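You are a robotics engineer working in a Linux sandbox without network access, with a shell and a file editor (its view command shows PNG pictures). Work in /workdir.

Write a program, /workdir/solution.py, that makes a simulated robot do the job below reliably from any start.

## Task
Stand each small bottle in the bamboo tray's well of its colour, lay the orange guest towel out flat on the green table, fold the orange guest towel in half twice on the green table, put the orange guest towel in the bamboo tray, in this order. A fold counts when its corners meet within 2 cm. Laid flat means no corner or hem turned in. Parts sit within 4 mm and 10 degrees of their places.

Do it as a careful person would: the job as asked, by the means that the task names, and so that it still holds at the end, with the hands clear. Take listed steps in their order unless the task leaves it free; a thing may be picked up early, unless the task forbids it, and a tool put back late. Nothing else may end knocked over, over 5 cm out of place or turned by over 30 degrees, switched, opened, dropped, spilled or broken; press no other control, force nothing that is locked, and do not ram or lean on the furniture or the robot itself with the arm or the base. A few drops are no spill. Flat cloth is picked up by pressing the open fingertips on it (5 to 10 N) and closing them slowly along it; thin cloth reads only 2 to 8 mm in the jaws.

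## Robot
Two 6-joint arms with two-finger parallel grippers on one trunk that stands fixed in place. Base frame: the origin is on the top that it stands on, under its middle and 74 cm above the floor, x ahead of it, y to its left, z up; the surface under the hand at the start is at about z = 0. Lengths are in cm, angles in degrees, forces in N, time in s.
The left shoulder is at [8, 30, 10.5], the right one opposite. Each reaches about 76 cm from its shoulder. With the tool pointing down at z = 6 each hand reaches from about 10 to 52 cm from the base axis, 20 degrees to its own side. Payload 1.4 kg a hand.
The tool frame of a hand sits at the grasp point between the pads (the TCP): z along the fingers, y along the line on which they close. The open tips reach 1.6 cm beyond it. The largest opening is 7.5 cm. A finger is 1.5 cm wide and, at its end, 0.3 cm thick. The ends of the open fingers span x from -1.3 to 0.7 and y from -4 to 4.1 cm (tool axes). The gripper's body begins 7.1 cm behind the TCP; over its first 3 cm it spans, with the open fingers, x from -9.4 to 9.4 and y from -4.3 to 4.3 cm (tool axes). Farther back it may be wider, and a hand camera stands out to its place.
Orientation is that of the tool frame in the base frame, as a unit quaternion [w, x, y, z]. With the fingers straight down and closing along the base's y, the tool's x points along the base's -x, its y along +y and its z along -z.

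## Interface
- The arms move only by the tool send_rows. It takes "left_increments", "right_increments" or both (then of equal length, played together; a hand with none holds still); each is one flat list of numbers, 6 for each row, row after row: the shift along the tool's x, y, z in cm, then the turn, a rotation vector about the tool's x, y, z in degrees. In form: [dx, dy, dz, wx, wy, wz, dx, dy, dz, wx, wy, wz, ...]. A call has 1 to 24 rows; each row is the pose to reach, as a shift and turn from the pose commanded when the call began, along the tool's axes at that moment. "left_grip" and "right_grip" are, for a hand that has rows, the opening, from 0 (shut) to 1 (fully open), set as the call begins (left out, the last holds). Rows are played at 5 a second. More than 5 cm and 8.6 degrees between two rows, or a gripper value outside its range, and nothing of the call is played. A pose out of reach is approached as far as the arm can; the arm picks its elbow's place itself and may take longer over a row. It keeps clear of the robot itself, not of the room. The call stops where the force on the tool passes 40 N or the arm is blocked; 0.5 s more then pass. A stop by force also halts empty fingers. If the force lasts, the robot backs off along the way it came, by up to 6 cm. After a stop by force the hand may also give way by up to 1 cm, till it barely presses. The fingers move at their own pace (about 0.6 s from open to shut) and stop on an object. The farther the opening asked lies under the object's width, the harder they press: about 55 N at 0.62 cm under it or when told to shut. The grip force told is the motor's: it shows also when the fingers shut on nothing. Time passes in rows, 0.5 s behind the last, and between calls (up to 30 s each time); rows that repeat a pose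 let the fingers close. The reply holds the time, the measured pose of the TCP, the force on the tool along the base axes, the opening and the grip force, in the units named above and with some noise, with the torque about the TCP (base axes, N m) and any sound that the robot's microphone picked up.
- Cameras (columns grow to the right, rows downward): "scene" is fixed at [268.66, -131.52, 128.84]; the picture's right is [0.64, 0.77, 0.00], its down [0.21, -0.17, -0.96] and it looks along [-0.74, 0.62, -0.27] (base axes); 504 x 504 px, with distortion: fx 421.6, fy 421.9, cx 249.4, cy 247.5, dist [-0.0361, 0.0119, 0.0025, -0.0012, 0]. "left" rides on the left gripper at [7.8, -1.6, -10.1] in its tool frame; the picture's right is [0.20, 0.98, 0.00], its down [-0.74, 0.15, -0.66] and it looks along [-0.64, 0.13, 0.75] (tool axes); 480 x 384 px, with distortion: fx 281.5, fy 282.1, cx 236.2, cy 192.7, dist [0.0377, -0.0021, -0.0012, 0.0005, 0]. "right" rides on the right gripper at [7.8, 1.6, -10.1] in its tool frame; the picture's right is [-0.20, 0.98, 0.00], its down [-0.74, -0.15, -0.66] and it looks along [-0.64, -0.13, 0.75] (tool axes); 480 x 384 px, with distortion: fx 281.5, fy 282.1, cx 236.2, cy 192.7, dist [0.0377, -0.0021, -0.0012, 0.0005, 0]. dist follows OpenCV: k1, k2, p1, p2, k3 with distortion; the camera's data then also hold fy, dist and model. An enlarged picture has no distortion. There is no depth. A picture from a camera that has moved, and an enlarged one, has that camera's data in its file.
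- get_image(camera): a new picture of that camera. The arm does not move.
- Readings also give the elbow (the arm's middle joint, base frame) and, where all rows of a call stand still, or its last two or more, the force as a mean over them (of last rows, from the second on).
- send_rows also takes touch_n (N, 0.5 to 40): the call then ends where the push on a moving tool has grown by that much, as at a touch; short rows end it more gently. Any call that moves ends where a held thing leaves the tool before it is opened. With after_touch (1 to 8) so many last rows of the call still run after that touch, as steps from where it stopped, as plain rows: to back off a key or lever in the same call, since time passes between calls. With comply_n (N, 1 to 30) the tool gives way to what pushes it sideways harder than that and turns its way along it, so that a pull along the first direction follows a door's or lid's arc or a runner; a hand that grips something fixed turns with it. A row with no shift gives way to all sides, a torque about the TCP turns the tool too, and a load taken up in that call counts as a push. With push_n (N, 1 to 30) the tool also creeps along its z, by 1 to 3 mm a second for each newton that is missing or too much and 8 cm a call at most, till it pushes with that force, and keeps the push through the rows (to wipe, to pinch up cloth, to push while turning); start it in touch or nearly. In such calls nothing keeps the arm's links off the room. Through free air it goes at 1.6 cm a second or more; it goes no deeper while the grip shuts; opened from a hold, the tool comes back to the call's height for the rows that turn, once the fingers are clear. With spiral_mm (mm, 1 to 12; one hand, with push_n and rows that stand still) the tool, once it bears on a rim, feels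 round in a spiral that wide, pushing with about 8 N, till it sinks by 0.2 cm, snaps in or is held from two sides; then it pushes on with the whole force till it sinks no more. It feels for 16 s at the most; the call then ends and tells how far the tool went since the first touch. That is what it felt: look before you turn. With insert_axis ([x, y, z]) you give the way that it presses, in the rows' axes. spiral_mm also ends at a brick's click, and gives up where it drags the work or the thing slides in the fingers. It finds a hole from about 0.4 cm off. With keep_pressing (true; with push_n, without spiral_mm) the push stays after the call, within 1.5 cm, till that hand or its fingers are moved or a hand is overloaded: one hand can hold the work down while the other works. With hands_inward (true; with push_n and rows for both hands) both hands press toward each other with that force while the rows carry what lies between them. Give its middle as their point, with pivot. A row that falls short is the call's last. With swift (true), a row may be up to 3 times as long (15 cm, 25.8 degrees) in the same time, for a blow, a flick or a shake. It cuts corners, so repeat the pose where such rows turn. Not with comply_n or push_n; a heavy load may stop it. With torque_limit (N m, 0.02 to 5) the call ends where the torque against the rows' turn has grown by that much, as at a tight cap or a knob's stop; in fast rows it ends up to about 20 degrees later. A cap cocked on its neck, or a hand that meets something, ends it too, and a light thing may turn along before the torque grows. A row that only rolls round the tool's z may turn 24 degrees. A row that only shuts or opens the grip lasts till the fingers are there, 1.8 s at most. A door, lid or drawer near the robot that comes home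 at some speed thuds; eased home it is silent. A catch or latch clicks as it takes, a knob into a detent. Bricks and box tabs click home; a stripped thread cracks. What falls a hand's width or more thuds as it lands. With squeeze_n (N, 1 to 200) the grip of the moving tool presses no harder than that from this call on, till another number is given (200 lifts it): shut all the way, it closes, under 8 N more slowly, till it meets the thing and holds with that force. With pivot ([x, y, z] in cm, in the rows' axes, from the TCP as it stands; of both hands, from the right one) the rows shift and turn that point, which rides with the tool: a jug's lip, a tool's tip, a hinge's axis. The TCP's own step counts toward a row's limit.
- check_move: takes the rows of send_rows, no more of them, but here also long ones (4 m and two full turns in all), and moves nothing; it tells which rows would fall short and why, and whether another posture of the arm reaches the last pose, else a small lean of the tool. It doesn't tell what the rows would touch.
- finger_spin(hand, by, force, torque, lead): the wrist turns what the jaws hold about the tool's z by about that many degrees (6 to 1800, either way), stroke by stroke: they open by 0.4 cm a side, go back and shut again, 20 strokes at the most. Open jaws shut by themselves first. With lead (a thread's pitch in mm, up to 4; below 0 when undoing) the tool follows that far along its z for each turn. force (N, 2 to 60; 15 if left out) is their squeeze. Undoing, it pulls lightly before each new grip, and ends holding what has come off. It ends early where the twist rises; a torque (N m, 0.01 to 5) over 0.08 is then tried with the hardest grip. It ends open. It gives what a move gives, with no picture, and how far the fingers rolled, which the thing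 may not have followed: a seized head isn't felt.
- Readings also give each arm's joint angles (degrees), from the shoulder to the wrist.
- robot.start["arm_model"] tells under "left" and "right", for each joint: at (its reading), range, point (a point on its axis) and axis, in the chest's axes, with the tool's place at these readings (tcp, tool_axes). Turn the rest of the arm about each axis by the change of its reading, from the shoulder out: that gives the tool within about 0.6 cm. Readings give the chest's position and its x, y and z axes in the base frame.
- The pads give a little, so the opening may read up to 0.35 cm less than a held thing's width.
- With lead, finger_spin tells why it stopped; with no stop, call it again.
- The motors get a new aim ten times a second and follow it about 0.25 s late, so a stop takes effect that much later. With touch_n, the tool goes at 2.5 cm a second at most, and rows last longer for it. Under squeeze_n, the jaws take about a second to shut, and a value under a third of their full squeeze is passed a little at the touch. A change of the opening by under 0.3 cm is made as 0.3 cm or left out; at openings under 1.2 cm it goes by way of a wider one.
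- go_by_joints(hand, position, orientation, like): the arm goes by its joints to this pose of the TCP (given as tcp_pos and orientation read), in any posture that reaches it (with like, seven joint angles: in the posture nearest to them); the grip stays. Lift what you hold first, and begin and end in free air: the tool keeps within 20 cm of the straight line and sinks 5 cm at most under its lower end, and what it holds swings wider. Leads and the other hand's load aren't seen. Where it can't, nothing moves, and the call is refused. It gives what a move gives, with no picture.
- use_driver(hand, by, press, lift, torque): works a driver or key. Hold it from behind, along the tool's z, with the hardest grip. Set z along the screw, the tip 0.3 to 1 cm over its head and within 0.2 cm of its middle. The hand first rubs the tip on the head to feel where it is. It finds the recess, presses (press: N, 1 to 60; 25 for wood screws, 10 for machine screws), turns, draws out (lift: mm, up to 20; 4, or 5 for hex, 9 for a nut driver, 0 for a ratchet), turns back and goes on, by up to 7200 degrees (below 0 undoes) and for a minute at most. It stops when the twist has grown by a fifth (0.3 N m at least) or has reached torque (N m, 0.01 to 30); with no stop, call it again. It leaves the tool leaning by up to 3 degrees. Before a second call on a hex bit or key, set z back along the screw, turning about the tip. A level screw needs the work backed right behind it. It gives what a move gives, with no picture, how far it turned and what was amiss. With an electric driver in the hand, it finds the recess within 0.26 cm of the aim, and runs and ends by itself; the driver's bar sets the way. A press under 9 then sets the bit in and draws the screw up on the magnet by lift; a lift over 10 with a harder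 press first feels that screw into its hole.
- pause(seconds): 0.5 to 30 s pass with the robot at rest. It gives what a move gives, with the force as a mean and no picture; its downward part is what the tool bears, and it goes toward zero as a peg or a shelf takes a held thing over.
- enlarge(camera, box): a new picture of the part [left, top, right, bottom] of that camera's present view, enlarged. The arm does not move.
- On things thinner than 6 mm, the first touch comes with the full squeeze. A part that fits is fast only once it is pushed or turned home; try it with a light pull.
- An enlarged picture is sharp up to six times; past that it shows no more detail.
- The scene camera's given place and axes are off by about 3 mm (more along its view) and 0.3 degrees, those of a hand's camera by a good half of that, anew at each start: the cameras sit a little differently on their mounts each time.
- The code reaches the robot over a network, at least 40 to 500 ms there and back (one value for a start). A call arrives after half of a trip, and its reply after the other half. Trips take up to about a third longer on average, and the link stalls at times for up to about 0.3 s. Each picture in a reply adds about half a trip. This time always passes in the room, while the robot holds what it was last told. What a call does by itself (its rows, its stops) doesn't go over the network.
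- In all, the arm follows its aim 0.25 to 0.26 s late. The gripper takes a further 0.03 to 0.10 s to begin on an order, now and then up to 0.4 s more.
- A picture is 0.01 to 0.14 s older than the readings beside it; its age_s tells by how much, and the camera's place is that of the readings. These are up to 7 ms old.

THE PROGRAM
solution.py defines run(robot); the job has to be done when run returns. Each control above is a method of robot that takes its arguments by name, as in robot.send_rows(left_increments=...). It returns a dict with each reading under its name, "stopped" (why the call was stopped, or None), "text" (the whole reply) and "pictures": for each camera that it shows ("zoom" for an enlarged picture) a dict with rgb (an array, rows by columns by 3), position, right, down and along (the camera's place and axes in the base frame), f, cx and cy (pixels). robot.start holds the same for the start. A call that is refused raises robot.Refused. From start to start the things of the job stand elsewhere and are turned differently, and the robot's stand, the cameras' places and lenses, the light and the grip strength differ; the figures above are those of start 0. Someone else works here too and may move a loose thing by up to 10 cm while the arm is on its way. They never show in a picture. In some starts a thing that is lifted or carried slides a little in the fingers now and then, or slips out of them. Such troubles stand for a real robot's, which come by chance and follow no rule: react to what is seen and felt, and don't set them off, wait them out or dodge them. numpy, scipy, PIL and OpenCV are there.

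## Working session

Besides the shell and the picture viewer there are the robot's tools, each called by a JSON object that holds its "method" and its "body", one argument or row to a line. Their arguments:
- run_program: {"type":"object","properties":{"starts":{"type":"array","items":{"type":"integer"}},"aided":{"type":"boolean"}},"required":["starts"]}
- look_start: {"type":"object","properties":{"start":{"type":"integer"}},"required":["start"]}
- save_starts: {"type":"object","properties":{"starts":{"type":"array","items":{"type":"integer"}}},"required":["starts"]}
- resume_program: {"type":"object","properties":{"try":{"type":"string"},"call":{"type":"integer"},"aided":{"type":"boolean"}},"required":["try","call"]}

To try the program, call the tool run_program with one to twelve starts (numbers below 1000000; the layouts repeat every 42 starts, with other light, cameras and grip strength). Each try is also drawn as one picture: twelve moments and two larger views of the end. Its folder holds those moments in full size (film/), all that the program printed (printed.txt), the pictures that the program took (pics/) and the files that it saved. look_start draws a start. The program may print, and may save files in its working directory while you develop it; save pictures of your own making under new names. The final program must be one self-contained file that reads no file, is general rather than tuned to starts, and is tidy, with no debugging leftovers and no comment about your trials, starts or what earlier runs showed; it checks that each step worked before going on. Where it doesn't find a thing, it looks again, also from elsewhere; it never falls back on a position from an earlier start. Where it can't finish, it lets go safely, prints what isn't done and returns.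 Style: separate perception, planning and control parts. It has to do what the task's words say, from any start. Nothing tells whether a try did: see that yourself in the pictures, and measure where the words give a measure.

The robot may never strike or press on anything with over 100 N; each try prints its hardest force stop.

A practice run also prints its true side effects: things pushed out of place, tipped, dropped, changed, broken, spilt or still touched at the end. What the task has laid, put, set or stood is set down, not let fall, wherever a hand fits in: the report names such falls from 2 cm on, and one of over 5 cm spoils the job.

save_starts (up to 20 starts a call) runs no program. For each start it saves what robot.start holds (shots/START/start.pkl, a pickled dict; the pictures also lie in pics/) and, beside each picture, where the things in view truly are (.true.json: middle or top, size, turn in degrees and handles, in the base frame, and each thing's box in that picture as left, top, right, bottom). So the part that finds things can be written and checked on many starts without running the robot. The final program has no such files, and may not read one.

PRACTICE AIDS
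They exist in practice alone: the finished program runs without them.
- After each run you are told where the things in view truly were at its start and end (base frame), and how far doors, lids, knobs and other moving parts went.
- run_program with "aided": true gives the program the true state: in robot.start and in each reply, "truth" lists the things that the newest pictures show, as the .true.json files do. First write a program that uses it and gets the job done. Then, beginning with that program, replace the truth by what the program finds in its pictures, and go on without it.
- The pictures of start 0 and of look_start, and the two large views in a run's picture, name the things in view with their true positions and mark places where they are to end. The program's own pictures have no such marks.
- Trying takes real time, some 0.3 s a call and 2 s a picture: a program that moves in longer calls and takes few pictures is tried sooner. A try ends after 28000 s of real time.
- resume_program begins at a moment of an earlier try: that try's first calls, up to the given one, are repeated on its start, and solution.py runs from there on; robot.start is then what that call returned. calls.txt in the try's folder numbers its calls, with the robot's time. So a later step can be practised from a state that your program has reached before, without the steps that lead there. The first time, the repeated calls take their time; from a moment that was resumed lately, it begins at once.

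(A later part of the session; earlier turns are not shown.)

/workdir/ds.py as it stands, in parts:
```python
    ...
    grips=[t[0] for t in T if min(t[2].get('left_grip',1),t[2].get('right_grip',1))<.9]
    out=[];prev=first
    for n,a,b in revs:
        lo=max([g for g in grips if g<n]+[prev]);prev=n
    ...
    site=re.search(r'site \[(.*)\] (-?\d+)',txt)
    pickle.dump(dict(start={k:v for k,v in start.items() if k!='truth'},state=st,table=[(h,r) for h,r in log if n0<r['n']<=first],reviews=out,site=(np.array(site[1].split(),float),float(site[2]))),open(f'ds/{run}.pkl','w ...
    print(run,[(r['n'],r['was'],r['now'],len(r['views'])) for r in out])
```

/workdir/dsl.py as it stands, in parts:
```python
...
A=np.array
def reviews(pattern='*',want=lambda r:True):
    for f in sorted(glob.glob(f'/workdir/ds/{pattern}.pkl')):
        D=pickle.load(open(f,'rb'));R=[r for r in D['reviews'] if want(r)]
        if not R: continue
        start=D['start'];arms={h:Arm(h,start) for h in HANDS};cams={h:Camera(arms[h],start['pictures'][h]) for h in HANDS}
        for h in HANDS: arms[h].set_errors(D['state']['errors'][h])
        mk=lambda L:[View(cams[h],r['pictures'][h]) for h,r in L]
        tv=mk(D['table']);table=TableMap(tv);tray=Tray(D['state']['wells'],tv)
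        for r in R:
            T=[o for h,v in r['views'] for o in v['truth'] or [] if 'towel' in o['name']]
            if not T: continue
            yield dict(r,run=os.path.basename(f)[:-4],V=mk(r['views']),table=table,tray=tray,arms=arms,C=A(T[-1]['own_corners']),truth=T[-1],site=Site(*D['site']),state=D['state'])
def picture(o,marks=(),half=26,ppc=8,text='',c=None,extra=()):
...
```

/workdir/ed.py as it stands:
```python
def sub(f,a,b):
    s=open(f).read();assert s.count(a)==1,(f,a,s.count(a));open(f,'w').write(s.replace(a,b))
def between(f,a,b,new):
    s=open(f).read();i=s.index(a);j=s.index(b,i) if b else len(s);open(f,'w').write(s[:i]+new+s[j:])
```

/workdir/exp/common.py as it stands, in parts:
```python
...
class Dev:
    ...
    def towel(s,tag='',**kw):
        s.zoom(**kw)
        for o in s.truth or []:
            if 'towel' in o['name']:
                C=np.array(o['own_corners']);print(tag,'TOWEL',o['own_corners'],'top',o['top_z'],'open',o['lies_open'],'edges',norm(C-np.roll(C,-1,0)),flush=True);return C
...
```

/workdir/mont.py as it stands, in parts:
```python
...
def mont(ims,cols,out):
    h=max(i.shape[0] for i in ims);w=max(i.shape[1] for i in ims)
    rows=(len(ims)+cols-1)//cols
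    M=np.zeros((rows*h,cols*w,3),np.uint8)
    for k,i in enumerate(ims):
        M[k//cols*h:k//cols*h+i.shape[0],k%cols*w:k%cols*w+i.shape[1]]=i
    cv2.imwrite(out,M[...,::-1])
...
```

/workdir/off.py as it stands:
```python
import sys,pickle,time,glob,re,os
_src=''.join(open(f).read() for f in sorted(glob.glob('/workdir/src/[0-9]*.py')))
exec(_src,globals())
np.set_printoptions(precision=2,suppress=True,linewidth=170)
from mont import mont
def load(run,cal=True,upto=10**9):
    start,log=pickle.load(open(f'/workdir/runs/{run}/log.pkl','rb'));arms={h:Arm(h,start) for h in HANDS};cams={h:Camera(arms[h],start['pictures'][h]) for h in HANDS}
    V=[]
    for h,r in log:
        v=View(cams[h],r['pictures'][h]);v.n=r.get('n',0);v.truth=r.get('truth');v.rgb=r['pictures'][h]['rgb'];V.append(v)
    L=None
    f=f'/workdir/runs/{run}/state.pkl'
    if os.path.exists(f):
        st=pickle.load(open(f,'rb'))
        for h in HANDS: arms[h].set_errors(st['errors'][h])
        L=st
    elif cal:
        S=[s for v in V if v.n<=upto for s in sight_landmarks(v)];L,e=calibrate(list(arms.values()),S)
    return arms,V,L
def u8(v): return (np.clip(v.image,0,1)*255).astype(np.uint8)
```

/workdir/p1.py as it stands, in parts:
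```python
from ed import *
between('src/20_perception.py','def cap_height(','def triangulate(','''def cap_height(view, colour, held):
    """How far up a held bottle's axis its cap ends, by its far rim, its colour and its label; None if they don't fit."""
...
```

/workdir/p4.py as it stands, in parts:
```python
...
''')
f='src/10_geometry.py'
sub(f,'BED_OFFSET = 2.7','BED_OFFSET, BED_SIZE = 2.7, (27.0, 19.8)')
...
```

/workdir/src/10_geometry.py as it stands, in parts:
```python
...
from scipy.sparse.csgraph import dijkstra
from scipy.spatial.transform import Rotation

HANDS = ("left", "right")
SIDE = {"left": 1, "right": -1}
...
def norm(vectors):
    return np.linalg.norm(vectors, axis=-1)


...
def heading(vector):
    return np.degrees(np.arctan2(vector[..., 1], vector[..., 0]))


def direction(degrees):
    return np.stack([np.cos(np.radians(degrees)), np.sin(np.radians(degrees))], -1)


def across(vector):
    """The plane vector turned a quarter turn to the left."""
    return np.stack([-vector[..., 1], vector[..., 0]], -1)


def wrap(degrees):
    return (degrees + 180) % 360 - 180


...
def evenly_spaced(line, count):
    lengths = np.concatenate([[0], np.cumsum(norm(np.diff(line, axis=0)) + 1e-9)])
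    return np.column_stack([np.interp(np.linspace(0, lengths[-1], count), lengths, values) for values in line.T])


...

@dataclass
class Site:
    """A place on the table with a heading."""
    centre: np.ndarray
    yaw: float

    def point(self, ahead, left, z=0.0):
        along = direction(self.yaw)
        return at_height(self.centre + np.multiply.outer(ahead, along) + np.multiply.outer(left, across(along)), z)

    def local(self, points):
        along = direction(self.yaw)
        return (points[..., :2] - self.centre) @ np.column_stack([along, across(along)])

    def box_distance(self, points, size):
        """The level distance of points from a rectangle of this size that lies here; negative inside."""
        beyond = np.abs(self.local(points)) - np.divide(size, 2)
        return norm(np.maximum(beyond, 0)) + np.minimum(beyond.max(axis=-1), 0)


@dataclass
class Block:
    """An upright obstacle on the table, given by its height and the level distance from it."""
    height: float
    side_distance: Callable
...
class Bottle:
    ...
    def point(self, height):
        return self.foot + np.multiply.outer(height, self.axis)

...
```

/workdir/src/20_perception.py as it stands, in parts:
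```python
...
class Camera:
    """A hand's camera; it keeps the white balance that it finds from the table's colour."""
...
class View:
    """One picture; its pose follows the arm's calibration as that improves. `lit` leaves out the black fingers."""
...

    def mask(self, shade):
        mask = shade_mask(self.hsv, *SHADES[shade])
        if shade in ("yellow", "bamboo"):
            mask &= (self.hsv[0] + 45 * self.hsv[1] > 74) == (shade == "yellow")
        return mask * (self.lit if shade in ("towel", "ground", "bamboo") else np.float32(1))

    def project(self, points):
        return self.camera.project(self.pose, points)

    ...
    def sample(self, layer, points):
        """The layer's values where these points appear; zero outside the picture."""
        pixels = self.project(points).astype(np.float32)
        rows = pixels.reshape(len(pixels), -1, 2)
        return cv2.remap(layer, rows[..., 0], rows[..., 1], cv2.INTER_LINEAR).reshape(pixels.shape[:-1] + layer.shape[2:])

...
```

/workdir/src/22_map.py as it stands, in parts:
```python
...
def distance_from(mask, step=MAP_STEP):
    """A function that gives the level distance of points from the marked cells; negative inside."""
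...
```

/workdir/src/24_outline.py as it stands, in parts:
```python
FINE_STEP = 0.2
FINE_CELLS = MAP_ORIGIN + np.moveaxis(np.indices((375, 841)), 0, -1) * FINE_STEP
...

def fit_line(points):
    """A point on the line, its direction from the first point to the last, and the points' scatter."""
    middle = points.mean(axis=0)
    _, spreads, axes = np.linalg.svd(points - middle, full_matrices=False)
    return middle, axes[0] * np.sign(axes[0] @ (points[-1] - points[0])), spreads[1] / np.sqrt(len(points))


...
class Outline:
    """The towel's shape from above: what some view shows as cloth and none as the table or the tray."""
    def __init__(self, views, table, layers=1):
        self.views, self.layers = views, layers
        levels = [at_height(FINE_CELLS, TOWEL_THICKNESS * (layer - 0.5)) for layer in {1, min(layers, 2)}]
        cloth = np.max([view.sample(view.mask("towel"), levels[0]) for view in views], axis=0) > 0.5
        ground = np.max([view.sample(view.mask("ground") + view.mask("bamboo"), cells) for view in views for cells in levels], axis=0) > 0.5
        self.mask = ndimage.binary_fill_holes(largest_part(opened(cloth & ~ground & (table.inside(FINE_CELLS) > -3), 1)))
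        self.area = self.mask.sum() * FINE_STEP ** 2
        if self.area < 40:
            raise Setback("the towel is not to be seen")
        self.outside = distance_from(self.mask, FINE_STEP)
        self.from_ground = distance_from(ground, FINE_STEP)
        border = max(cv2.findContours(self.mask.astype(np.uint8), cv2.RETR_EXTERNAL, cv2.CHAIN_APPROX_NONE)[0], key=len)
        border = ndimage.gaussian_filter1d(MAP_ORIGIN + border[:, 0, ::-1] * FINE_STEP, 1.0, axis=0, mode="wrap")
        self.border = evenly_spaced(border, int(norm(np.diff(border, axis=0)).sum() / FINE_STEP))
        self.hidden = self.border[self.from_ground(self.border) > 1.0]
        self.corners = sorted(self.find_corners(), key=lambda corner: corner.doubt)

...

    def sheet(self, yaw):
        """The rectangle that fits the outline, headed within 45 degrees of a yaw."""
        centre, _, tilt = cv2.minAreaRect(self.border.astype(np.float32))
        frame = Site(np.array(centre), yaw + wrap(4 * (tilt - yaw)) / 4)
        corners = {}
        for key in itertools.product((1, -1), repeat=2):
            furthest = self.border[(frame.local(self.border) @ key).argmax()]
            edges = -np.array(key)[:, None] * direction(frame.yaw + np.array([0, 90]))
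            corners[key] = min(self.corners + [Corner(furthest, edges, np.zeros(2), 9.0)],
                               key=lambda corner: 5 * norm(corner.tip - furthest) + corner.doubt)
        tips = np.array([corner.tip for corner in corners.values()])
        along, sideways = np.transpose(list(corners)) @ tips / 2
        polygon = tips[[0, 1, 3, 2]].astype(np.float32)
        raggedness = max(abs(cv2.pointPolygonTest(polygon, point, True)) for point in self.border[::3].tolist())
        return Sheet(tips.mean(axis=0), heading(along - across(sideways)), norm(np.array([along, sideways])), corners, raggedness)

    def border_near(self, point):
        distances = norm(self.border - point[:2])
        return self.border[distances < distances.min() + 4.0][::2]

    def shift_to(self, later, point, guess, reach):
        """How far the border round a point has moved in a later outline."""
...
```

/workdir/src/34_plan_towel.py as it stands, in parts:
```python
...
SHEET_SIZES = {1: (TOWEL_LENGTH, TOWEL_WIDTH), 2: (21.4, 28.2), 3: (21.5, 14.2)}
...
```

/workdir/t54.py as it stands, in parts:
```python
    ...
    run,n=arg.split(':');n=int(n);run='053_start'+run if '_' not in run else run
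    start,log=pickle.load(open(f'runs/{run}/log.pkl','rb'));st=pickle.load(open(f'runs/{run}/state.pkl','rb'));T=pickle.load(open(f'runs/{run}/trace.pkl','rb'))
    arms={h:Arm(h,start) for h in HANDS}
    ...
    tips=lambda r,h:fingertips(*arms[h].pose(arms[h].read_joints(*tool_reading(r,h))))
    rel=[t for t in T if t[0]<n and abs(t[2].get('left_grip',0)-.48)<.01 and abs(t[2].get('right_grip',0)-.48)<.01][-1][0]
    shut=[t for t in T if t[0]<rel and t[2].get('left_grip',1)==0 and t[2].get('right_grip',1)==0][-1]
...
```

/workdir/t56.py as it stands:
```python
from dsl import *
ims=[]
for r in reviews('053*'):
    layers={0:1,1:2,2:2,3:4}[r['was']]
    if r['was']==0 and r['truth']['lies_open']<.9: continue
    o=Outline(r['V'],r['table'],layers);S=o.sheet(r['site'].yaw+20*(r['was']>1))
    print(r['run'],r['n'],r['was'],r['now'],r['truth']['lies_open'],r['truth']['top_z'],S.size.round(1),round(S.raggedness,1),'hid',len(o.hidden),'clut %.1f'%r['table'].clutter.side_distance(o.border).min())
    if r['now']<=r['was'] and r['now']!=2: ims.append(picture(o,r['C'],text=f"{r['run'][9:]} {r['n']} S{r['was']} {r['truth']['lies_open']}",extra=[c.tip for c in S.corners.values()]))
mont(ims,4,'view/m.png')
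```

```bash
cd /workdir && python3 - <<'EOF'
from ed import *
sub('ds.py',"    out=[];prev=first\n","    out=[dict(n=first,was=-1,now=0,views=[(h,r) for h,r in log if n0<r['n']<=first][-2:])];prev=first\n")
sub('src/20_perception.py','''            mask &= (self.hsv[0] + 45 * self.hsv[1] > 74) == (shade == "yellow")
''','''            mask &= (self.hsv[0] + 45 * self.hsv[1] > 74) == (shade == "yellow")
        if shade == "towel" and mask.any():
            hue, _, value = np.median(self.hsv[:, mask & (self.hsv[2] >= np.median(self.hsv[2][mask]))], axis=1)
            mask &= (self.hsv[0] < hue + 5) | (self.hsv[2] > 0.8 * value)
''')
sub('src/20_perception.py','''    def mask(self, shade):
''','''    def mask(self, shade):
        """The pixels of a shade. Bamboo in shadow is nearly orange, but darker and yellower than the towel."""
''')
between('src/24_outline.py','@dataclass\nclass Sheet','def fit_line','''@dataclass
class Sheet(Site):
    """A rectangle of cloth: its size along and across its heading, and its corners by (end, side), each 1 or -1."""
    size: np.ndarray
    corners: dict
    raggedness: float = 0.0

    def edges(self, key):
        """The directions in which the edges run off from a corner."""
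        return -np.array(key)[:, None] * direction(self.yaw + np.array([0, 90]))

    def measures(self, length, width, neatness):
        """Is it a neat rectangle of this size?"""
        tips = np.reshape(list(self.corners.values()), (2, 2, 2))
        errors = np.concatenate([norm(tips[0] - tips[1]) - length, norm(tips[:, 0] - tips[:, 1]) - width])
        return np.abs(errors).max() < neatness + 0.6 and self.raggedness < neatness


def ideal_sheet(centre, yaw, size):
    corners = {key: Site(centre, yaw).point(*np.multiply(key, size) / 2)[:2] for key in itertools.product((1, -1), repeat=2)}
    return Sheet(centre, yaw, np.array(size), corners)


''')
between('src/24_outline.py','    def sheet(self, yaw):','    def border_near','''    def crossing(self, tip, edges):
        """Where the straight parts of two edges meet near a tip, which itself may be curled up or hidden."""
        for band in (3.0, 1.2):
            local, offsets = (self.border[~self.is_hidden] - tip) @ edges.T, []
            for run, off in (local.T, local.T[::-1]):
                near = (run > 2.5) & (run < 12) & (np.abs(off) < band)
                if near.sum() > 25:
                    offsets.append(theilslopes(off[near], run[near], method="joint")[1])
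                else:
                    near = (run > 1.5) & (run < 20) & (np.abs(off) < band)
                    offsets.append(np.median(off[near]) if near.sum() > 5 else 0.0)
            tip = tip + offsets[::-1] @ edges
        return tip

    def sheet(self, yaw):
        """The rectangle that fits the outline, headed within 45 degrees of a yaw."""
        centre, _, tilt = cv2.minAreaRect(self.border.astype(np.float32))
        frame = Site(np.array(centre), yaw + wrap(4 * (tilt - yaw)) / 4)
        box = ideal_sheet(frame.centre, frame.yaw, np.ptp(frame.local(self.border), axis=0))
        corners = {key: self.crossing(tip, box.edges(key)) for key, tip in box.corners.items()}
        tips = np.array(list(corners.values()))
        along, sideways = np.transpose(list(corners)) @ tips / 2
        polygon = tips[[0, 1, 3, 2, 0]]
        sticking_out = max(-cv2.pointPolygonTest(polygon.astype(np.float32), point, True) for point in self.border[::3].tolist())
        missing = -self.from_ground(np.vstack([tips, evenly_spaced(polygon, 200)])).min()
        return Sheet(tips.mean(axis=0), heading(along - across(sideways)), norm(np.array([along, sideways])), corners, max(sticking_out, missing))

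''')
sub('src/24_outline.py','''        self.from_ground = distance_from(ground, FINE_STEP)
''','''        foreign = np.max([view.sample(view.lit - view.mask("towel"), levels[0]) for view in views], axis=0) > 0.9
        self.from_ground = distance_from(ground | foreign & ~self.mask & (table.room(FINE_CELLS) < 1), FINE_STEP)
''')
sub('src/24_outline.py','''        self.hidden = self.border[self.from_ground(self.border) > 1.0]
''','''        self.is_hidden = self.from_ground(self.border) > 0.8
''')
sub('src/10_geometry.py','from scipy.spatial.transform import Rotation\n','from scipy.spatial.transform import Rotation\nfrom scipy.stats import theilslopes\n')
sub('t56.py',"len(o.hidden)","o.is_hidden.sum(),'ok',S.measures(*SHEET_SIZES[min(r['was']+1,3)],1.4 if r['was']==0 else 2),'err',*['(%.1f %.1f)'%tuple(S.edges(k)@(r['C'][norm(r['C'][:,:2]-t).argmin(),:2]-t)) for k,t in S.corners.items() if r['truth']['lies_open']>.9]")
sub('t56.py',"[c.tip for c in S.corners.values()]","list(S.corners.values())")
sub('t56.py',"reviews('053*')","reviews('053*',lambda r:r['was']>=0)")
EOF
python3 ds.py runs/053_start* >/dev/null; export OMP_NUM_THREADS=1; time python3 t56.py
```

```text
053_start0 410 0 1 1.0 1.5 [43.8 27.7] 0.4 hid 0 ok True err (0.6 0.6) (-0.1 -0.2) (0.3 0.4) (0.4 0.5) clut 3.7
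053_start0 435 1 2 0.52 2.2 [21.6 28.4] 1.0 hid 0 ok True err clut 7.0
053_start0 457 2 2 0.52 2.2 [21.6 28.5] 0.9 hid 0 ok False err clut 3.9
053_start0 492 2 3 0.28 3.2 [22.5 14.9] 0.7 hid 0 ok True err clut 9.2
053_start0 527 3 4 0.26 4.2 [22.1 14.8] 0.4 hid 0 ok True err clut -8.9
053_start11 403 0 1 0.98 1.5 [43.5 27.1] 0.9 hid 3 ok True err (0.2 0.2) (-0.0 -0.0) (-0.1 0.0) (0.5 0.2) clut 1.2
053_start11 437 1 0 0.52 2.5 [21.4 28.4] 1.4 hid 15 ok True err clut -0.9
053_start16 822 0 1 0.99 1.7 [43.5 27.1] 0.7 hid 0 ok True err (0.2 0.2) (0.3 0.0) (1.1 -0.4) (-0.1 0.2) clut 3.5
053_start16 856 1 0 0.52 2.1 [21.4 28.7] 1.5 hid 11 ok True err clut 0.3
053_start22 642 0 1 1.0 1.3 [43.5 27.7] 0.4 hid 0 ok True err (-0.3 0.1) (-0.3 -0.2) (0.2 0.6) (0.6 0.5) clut 3.9
053_start22 666 1 2 0.52 2.0 [21.6 28.7] 1.1 hid 0 ok True err clut 2.2
053_start22 688 2 2 0.53 2.3 [21.7 28.5] 1.3 hid 0 ok False err clut 3.6
053_start22 731 2 3 0.28 4.0 [22.1 14.9] 0.9 hid 10 ok True err clut 2.8
053_start22 766 3 4 0.27 4.5 [22.6 15. ] 0.8 hid 6 ok True err clut -9.7
053_start28 467 0 0 1.0 1.4 [43.2 27.3] 0.5 hid 14 ok True err (0.2 -0.1) (-0.2 -0.4) (0.0 0.2) (0.1 0.4) clut 0.9
053_start28 555 0 0 0.92 2.9 [42.8 25.9] 2.9 hid 21 ok False err (0.0 0.1) (0.4 -0.1) (0.3 0.0) (2.4 -2.7) clut 1.3
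053_start28 585 0 0 0.99 1.0 [42.7 27.7] 1.1 hid 0 ok True err (-0.0 0.4) (-0.7 0.3) (0.4 0.2) (0.5 0.3) clut 1.0
053_start28 669 0 1 1.0 1.7 [43.4 27.5] 0.7 hid 0 ok True err (0.1 0.2) (-0.2 -0.1) (0.2 0.3) (0.9 0.4) clut 1.4
053_start28 696 1 2 0.52 2.3 [21.2 28.3] 0.4 hid 0 ok True err clut 4.3
053_start28 718 2 2 0.51 2.1 [21.2 27.5] 0.5 hid 0 ok False err clut 2.4
053_start28 758 2 3 0.28 4.1 [21.8 14.4] 0.4 hid 0 ok True err clut 4.6
053_start28 796 3 4 0.26 4.6 [22.7 15.1] 0.9 hid 0 ok True err clut -9.8
053_start37 540 0 1 0.99 1.4 [42.8 27.2] 0.7 hid 0 ok True err (-0.1 -0.5) (0.0 0.1) (0.3 0.4) (-0.1 0.4) clut 5.4
053_start37 564 1 0 1.0 0.9 [42.4 26.9] 0.9 hid 0 ok False err (-1.2 -1.0) (-0.3 -0.7) (-0.3 0.4) (0.3 0.4) clut 4.5
053_start37 638 0 1 1.0 1.3 [43.5 27.3] 0.5 hid 3 ok True err (0.5 -0.7) (0.1 0.4) (0.0 -0.6) (0.4 1.0) clut 0.4
053_start37 671 1 0 0.52 2.2 [20.9 29. ] 1.7 hid 20 ok True err clut -2.3
053_start39 515 0 1 1.0 1.1 [43.2 27. ] 0.5 hid 0 ok True err (0.3 -0.6) (0.3 -0.1) (-0.6 -0.1) (-0.3 0.1) clut 2.5
053_start39 542 1 2 0.52 2.3 [21.3 27.6] 0.4 hid 0 ok True err clut 3.6
053_start39 574 2 2 0.51 2.3 [21.3 26.9] 0.8 hid 34 ok False err clut 1.1
053_start39 594 2 2 0.51 2.3 [21.3 27. ] 0.6 hid 0 ok False err clut 1.8
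053_start39 613 2 2 0.51 2.3 [21.6 26.6] 0.9 hid 6 ok False err clut 1.4
053_start39 651 2 0 0.79 2.2 [33. 27.] 1.0 hid 0 ok False err clut 4.4
053_start39 699 0 0 1.0 2.0 [43.3 27.4] 0.6 hid 36 ok True err (0.3 -0.3) (0.1 0.2) (-0.1 -0.1) (-0.1 0.4) clut -0.1
053_start39 791 0 0 1.0 0.7 [42.7 27.3] 0.5 hid 46 ok True err (0.0 -0.6) (0.0 0.0) (-0.4 -0.1) (-0.3 0.5) clut 1.7
053_start39 821 0 1 0.98 0.9 [42.8 27. ] 0.5 hid 17 ok True err (0.0 -0.6) (0.2 -0.1) (-0.4 0.4) (0.0 0.1) clut 1.7
053_start39 854 1 2 0.52 2.4 [20.9 27.2] 0.6 hid 11 ok True err clut 2.1
053_start4 635 0 0 1.0 1.4 [43.6 27.5] 0.6 hid 0 ok True err (0.4 0.6) (0.2 -0.2) (0.3 0.3) (0.1 0.8) clut 3.3
053_start4 714 0 0 0.92 2.6 [41.8 28.5] 4.4 hid 0 ok False err (0.3 0.4) (0.4 -0.2) (0.0 0.5) (1.1 2.0) clut 4.0
053_start4 790 0 0 0.96 3.1 [42.6 26.1] 2.2 hid 0 ok False err (-0.0 0.5) (-0.1 -0.1) (0.7 -1.9) (0.3 0.4) clut 1.6
053_start4 870 0 1 1.0 1.4 [43.8 27.7] 0.5 hid 0 ok True err (0.2 0.3) (0.1 -0.2) (0.4 0.5) (0.6 0.4) clut 3.9
053_start4 895 1 2 0.53 2.2 [21.9 28.5] 0.9 hid 0 ok True err clut 4.6
053_start4 917 2 2 0.52 4.1 [21.1 28.5] 0.9 hid 0 ok False err clut 3.5
053_start4 953 2 3 0.28 3.2 [21.9 14.3] 0.3 hid 0 ok True err clut 9.2
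053_start4 988 3 4 0.26 4.3 [14.2 22. ] 0.6 hid 0 ok False err clut -9.5
053_start7 421 0 1 1.0 1.2 [43.3 27.6] 0.6 hid 0 ok True err (-0.5 -0.0) (-0.7 -0.4) (0.6 0.2) (0.7 0.8) clut 5.1
053_start7 445 1 2 0.52 2.4 [21.7 28.5] 1.2 hid 4 ok True err clut 2.6
053_start7 467 2 2 0.52 2.2 [21.7 28.1] 0.9 hid 0 ok False err clut 3.5
053_start7 499 2 3 0.28 3.9 [22.1 14.8] 0.4 hid 3 ok True err clut 2.1
053_start7 543 3 0 0.26 4.3 [23.3 16. ] 1.1 hid 0 ok False err clut -9.0
real	0m40.203s
user	0m39.647s
sys	0m1.540s
```

```bash
cd /workdir && cat > t59.py <<'EOF'
from dsl import *
ims=[]
for arg in sys.argv[1:]:
    run,n=arg.split(':');n=int(n);run='053_start'+run if '_' not in run else run
    start,log=pickle.load(open(f'runs/{run}/log.pkl','rb'));T=pickle.load(open(f'runs/{run}/trace.pkl','rb'))
    rel=[t for t in T if t[0]<n and abs(t[2].get('left_grip',0)-.48)<.01 and abs(t[2].get('right_grip',0)-.48)<.01][-1][0]
    D=pickle.load(open(f'ds/{run}.pkl','rb'));m=max(r['n'] for r in D['reviews'] if r['n']<n)
    r=next(reviews(run,lambda r:r['n']==m));o=Outline(r['V'],r['table']);S=o.sheet(r['site'].yaw)
    for h,v in [(h,v) for h,v in log if v['n']<rel][-2:]:
        C=A([x for x in v['truth'] if 'towel' in x['name']][0]['own_corners']);key=(1,SIDE[h]);b=norm(r['C'][:,:2]-S.corners[key]).argmin()
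        view=View(Camera(r['arms'][h],start['pictures'][h]),v['pictures'][h]);later=Outline([view],r['table'])
        guess=direction(S.yaw)*np.round((C[b]-r['C'][b])[:2]@direction(S.yaw))
        old=min(o.corners,key=lambda c:norm(c.tip-S.corners[key])).tip
        sh=o.shift_to(later,S.corners[key],guess,6);x=later.crossing(S.corners[key]+sh,S.edges(key));F=Site(C[b,:2],S.yaw)
        print(run[9:].ljust(3),h[0],'z %.1f'%C[b,2],'old',F.local(old+sh).round(1),'coarse',F.local(S.corners[key]+sh).round(1),'crossing',F.local(x).round(1))
        ims.append(picture(later,C,half=14,ppc=10,c=C[b,:2],extra=[x],text=run[9:]+h[0]))
mont(ims,6,'view/m.png')
EOF
export OMP_NUM_THREADS=1; python3 t59.py 0:435 4:895 28:696 7:445 22:666 39:542 39:854 37:671 11:437 16:856
```

```text
0   l z 1.5 old [0.4 0.5] coarse [0.2 0.8] crossing [0.1 0.8]
0   r z 0.3 old [-0.1 -0. ] coarse [-0.1  0. ] crossing [-0.1  0.2]
4   l z 1.1 old [0.2 0.3] coarse [0.1 0.4] crossing [-0.2  0.4]
4   r z 0.3 old [ 0.  -0.3] coarse [-0. -0.] crossing [0.2 0. ]
28  l z 0.3 old [-0.1  0.2] coarse [0.5 0.1] crossing [0.  0.4]
28  r z 0.3 old [-0.2 -0.5] coarse [-0.3 -0.4] crossing [-0.4 -0.4]
7   l z 1.1 old [0.6 0.7] coarse [0.1 0.6] crossing [0.1 0.8]
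7   r z 0.3 old [-0.3 -0.1] coarse [-0.2  0. ] crossing [-0.2  0.1]
22  l z 1.1 old [0.4 0.4] coarse [0.2 0.4] crossing [0.  0.4]
22  r z 0.5 old [-0.3 -0.3] coarse [-0.1 -0.4] crossing [-0.3 -0.3]
39  l z 0.3 old [0.1 0.7] coarse [0.3 0.1] crossing [ 0.3 -0. ]
39  r z 0.3 old [-0.5 -0.6] coarse [ 0.4 -0.5] crossing [ 0.3 -0.5]
39  l z 0.3 old [ 0.1 -0.2] coarse [ 0.2 -0.2] crossing [ 0.1 -0.2]
39  r z 0.3 old [ 0.2 -0.6] coarse [ 0.4 -0.4] crossing [ 0.2 -0.2]
37  l z 0.3 old [-0.2  0.3] coarse [ 0.4 -0.1] crossing [-0.1  0.1]
37  r z 0.5 old [-0.1 -0.5] coarse [ 0.  -0.5] crossing [ 0.2 -0.6]
11  l z 1.5 old [0.5 0.2] coarse [0.6 0.4] crossing [0.2 0.6]
11  r z 1.1 old [-0.1 -0. ] coarse [-0.1 -0. ] crossing [-0.1 -0. ]
16  l z 1.7 old [0.6 0.4] coarse [0.5 0.4] crossing [0.2 0.6]
16  r z 0.3 old [-0.1 -0.7] coarse [-0.1 -0.4] crossing [ 0.1 -0.2]
```

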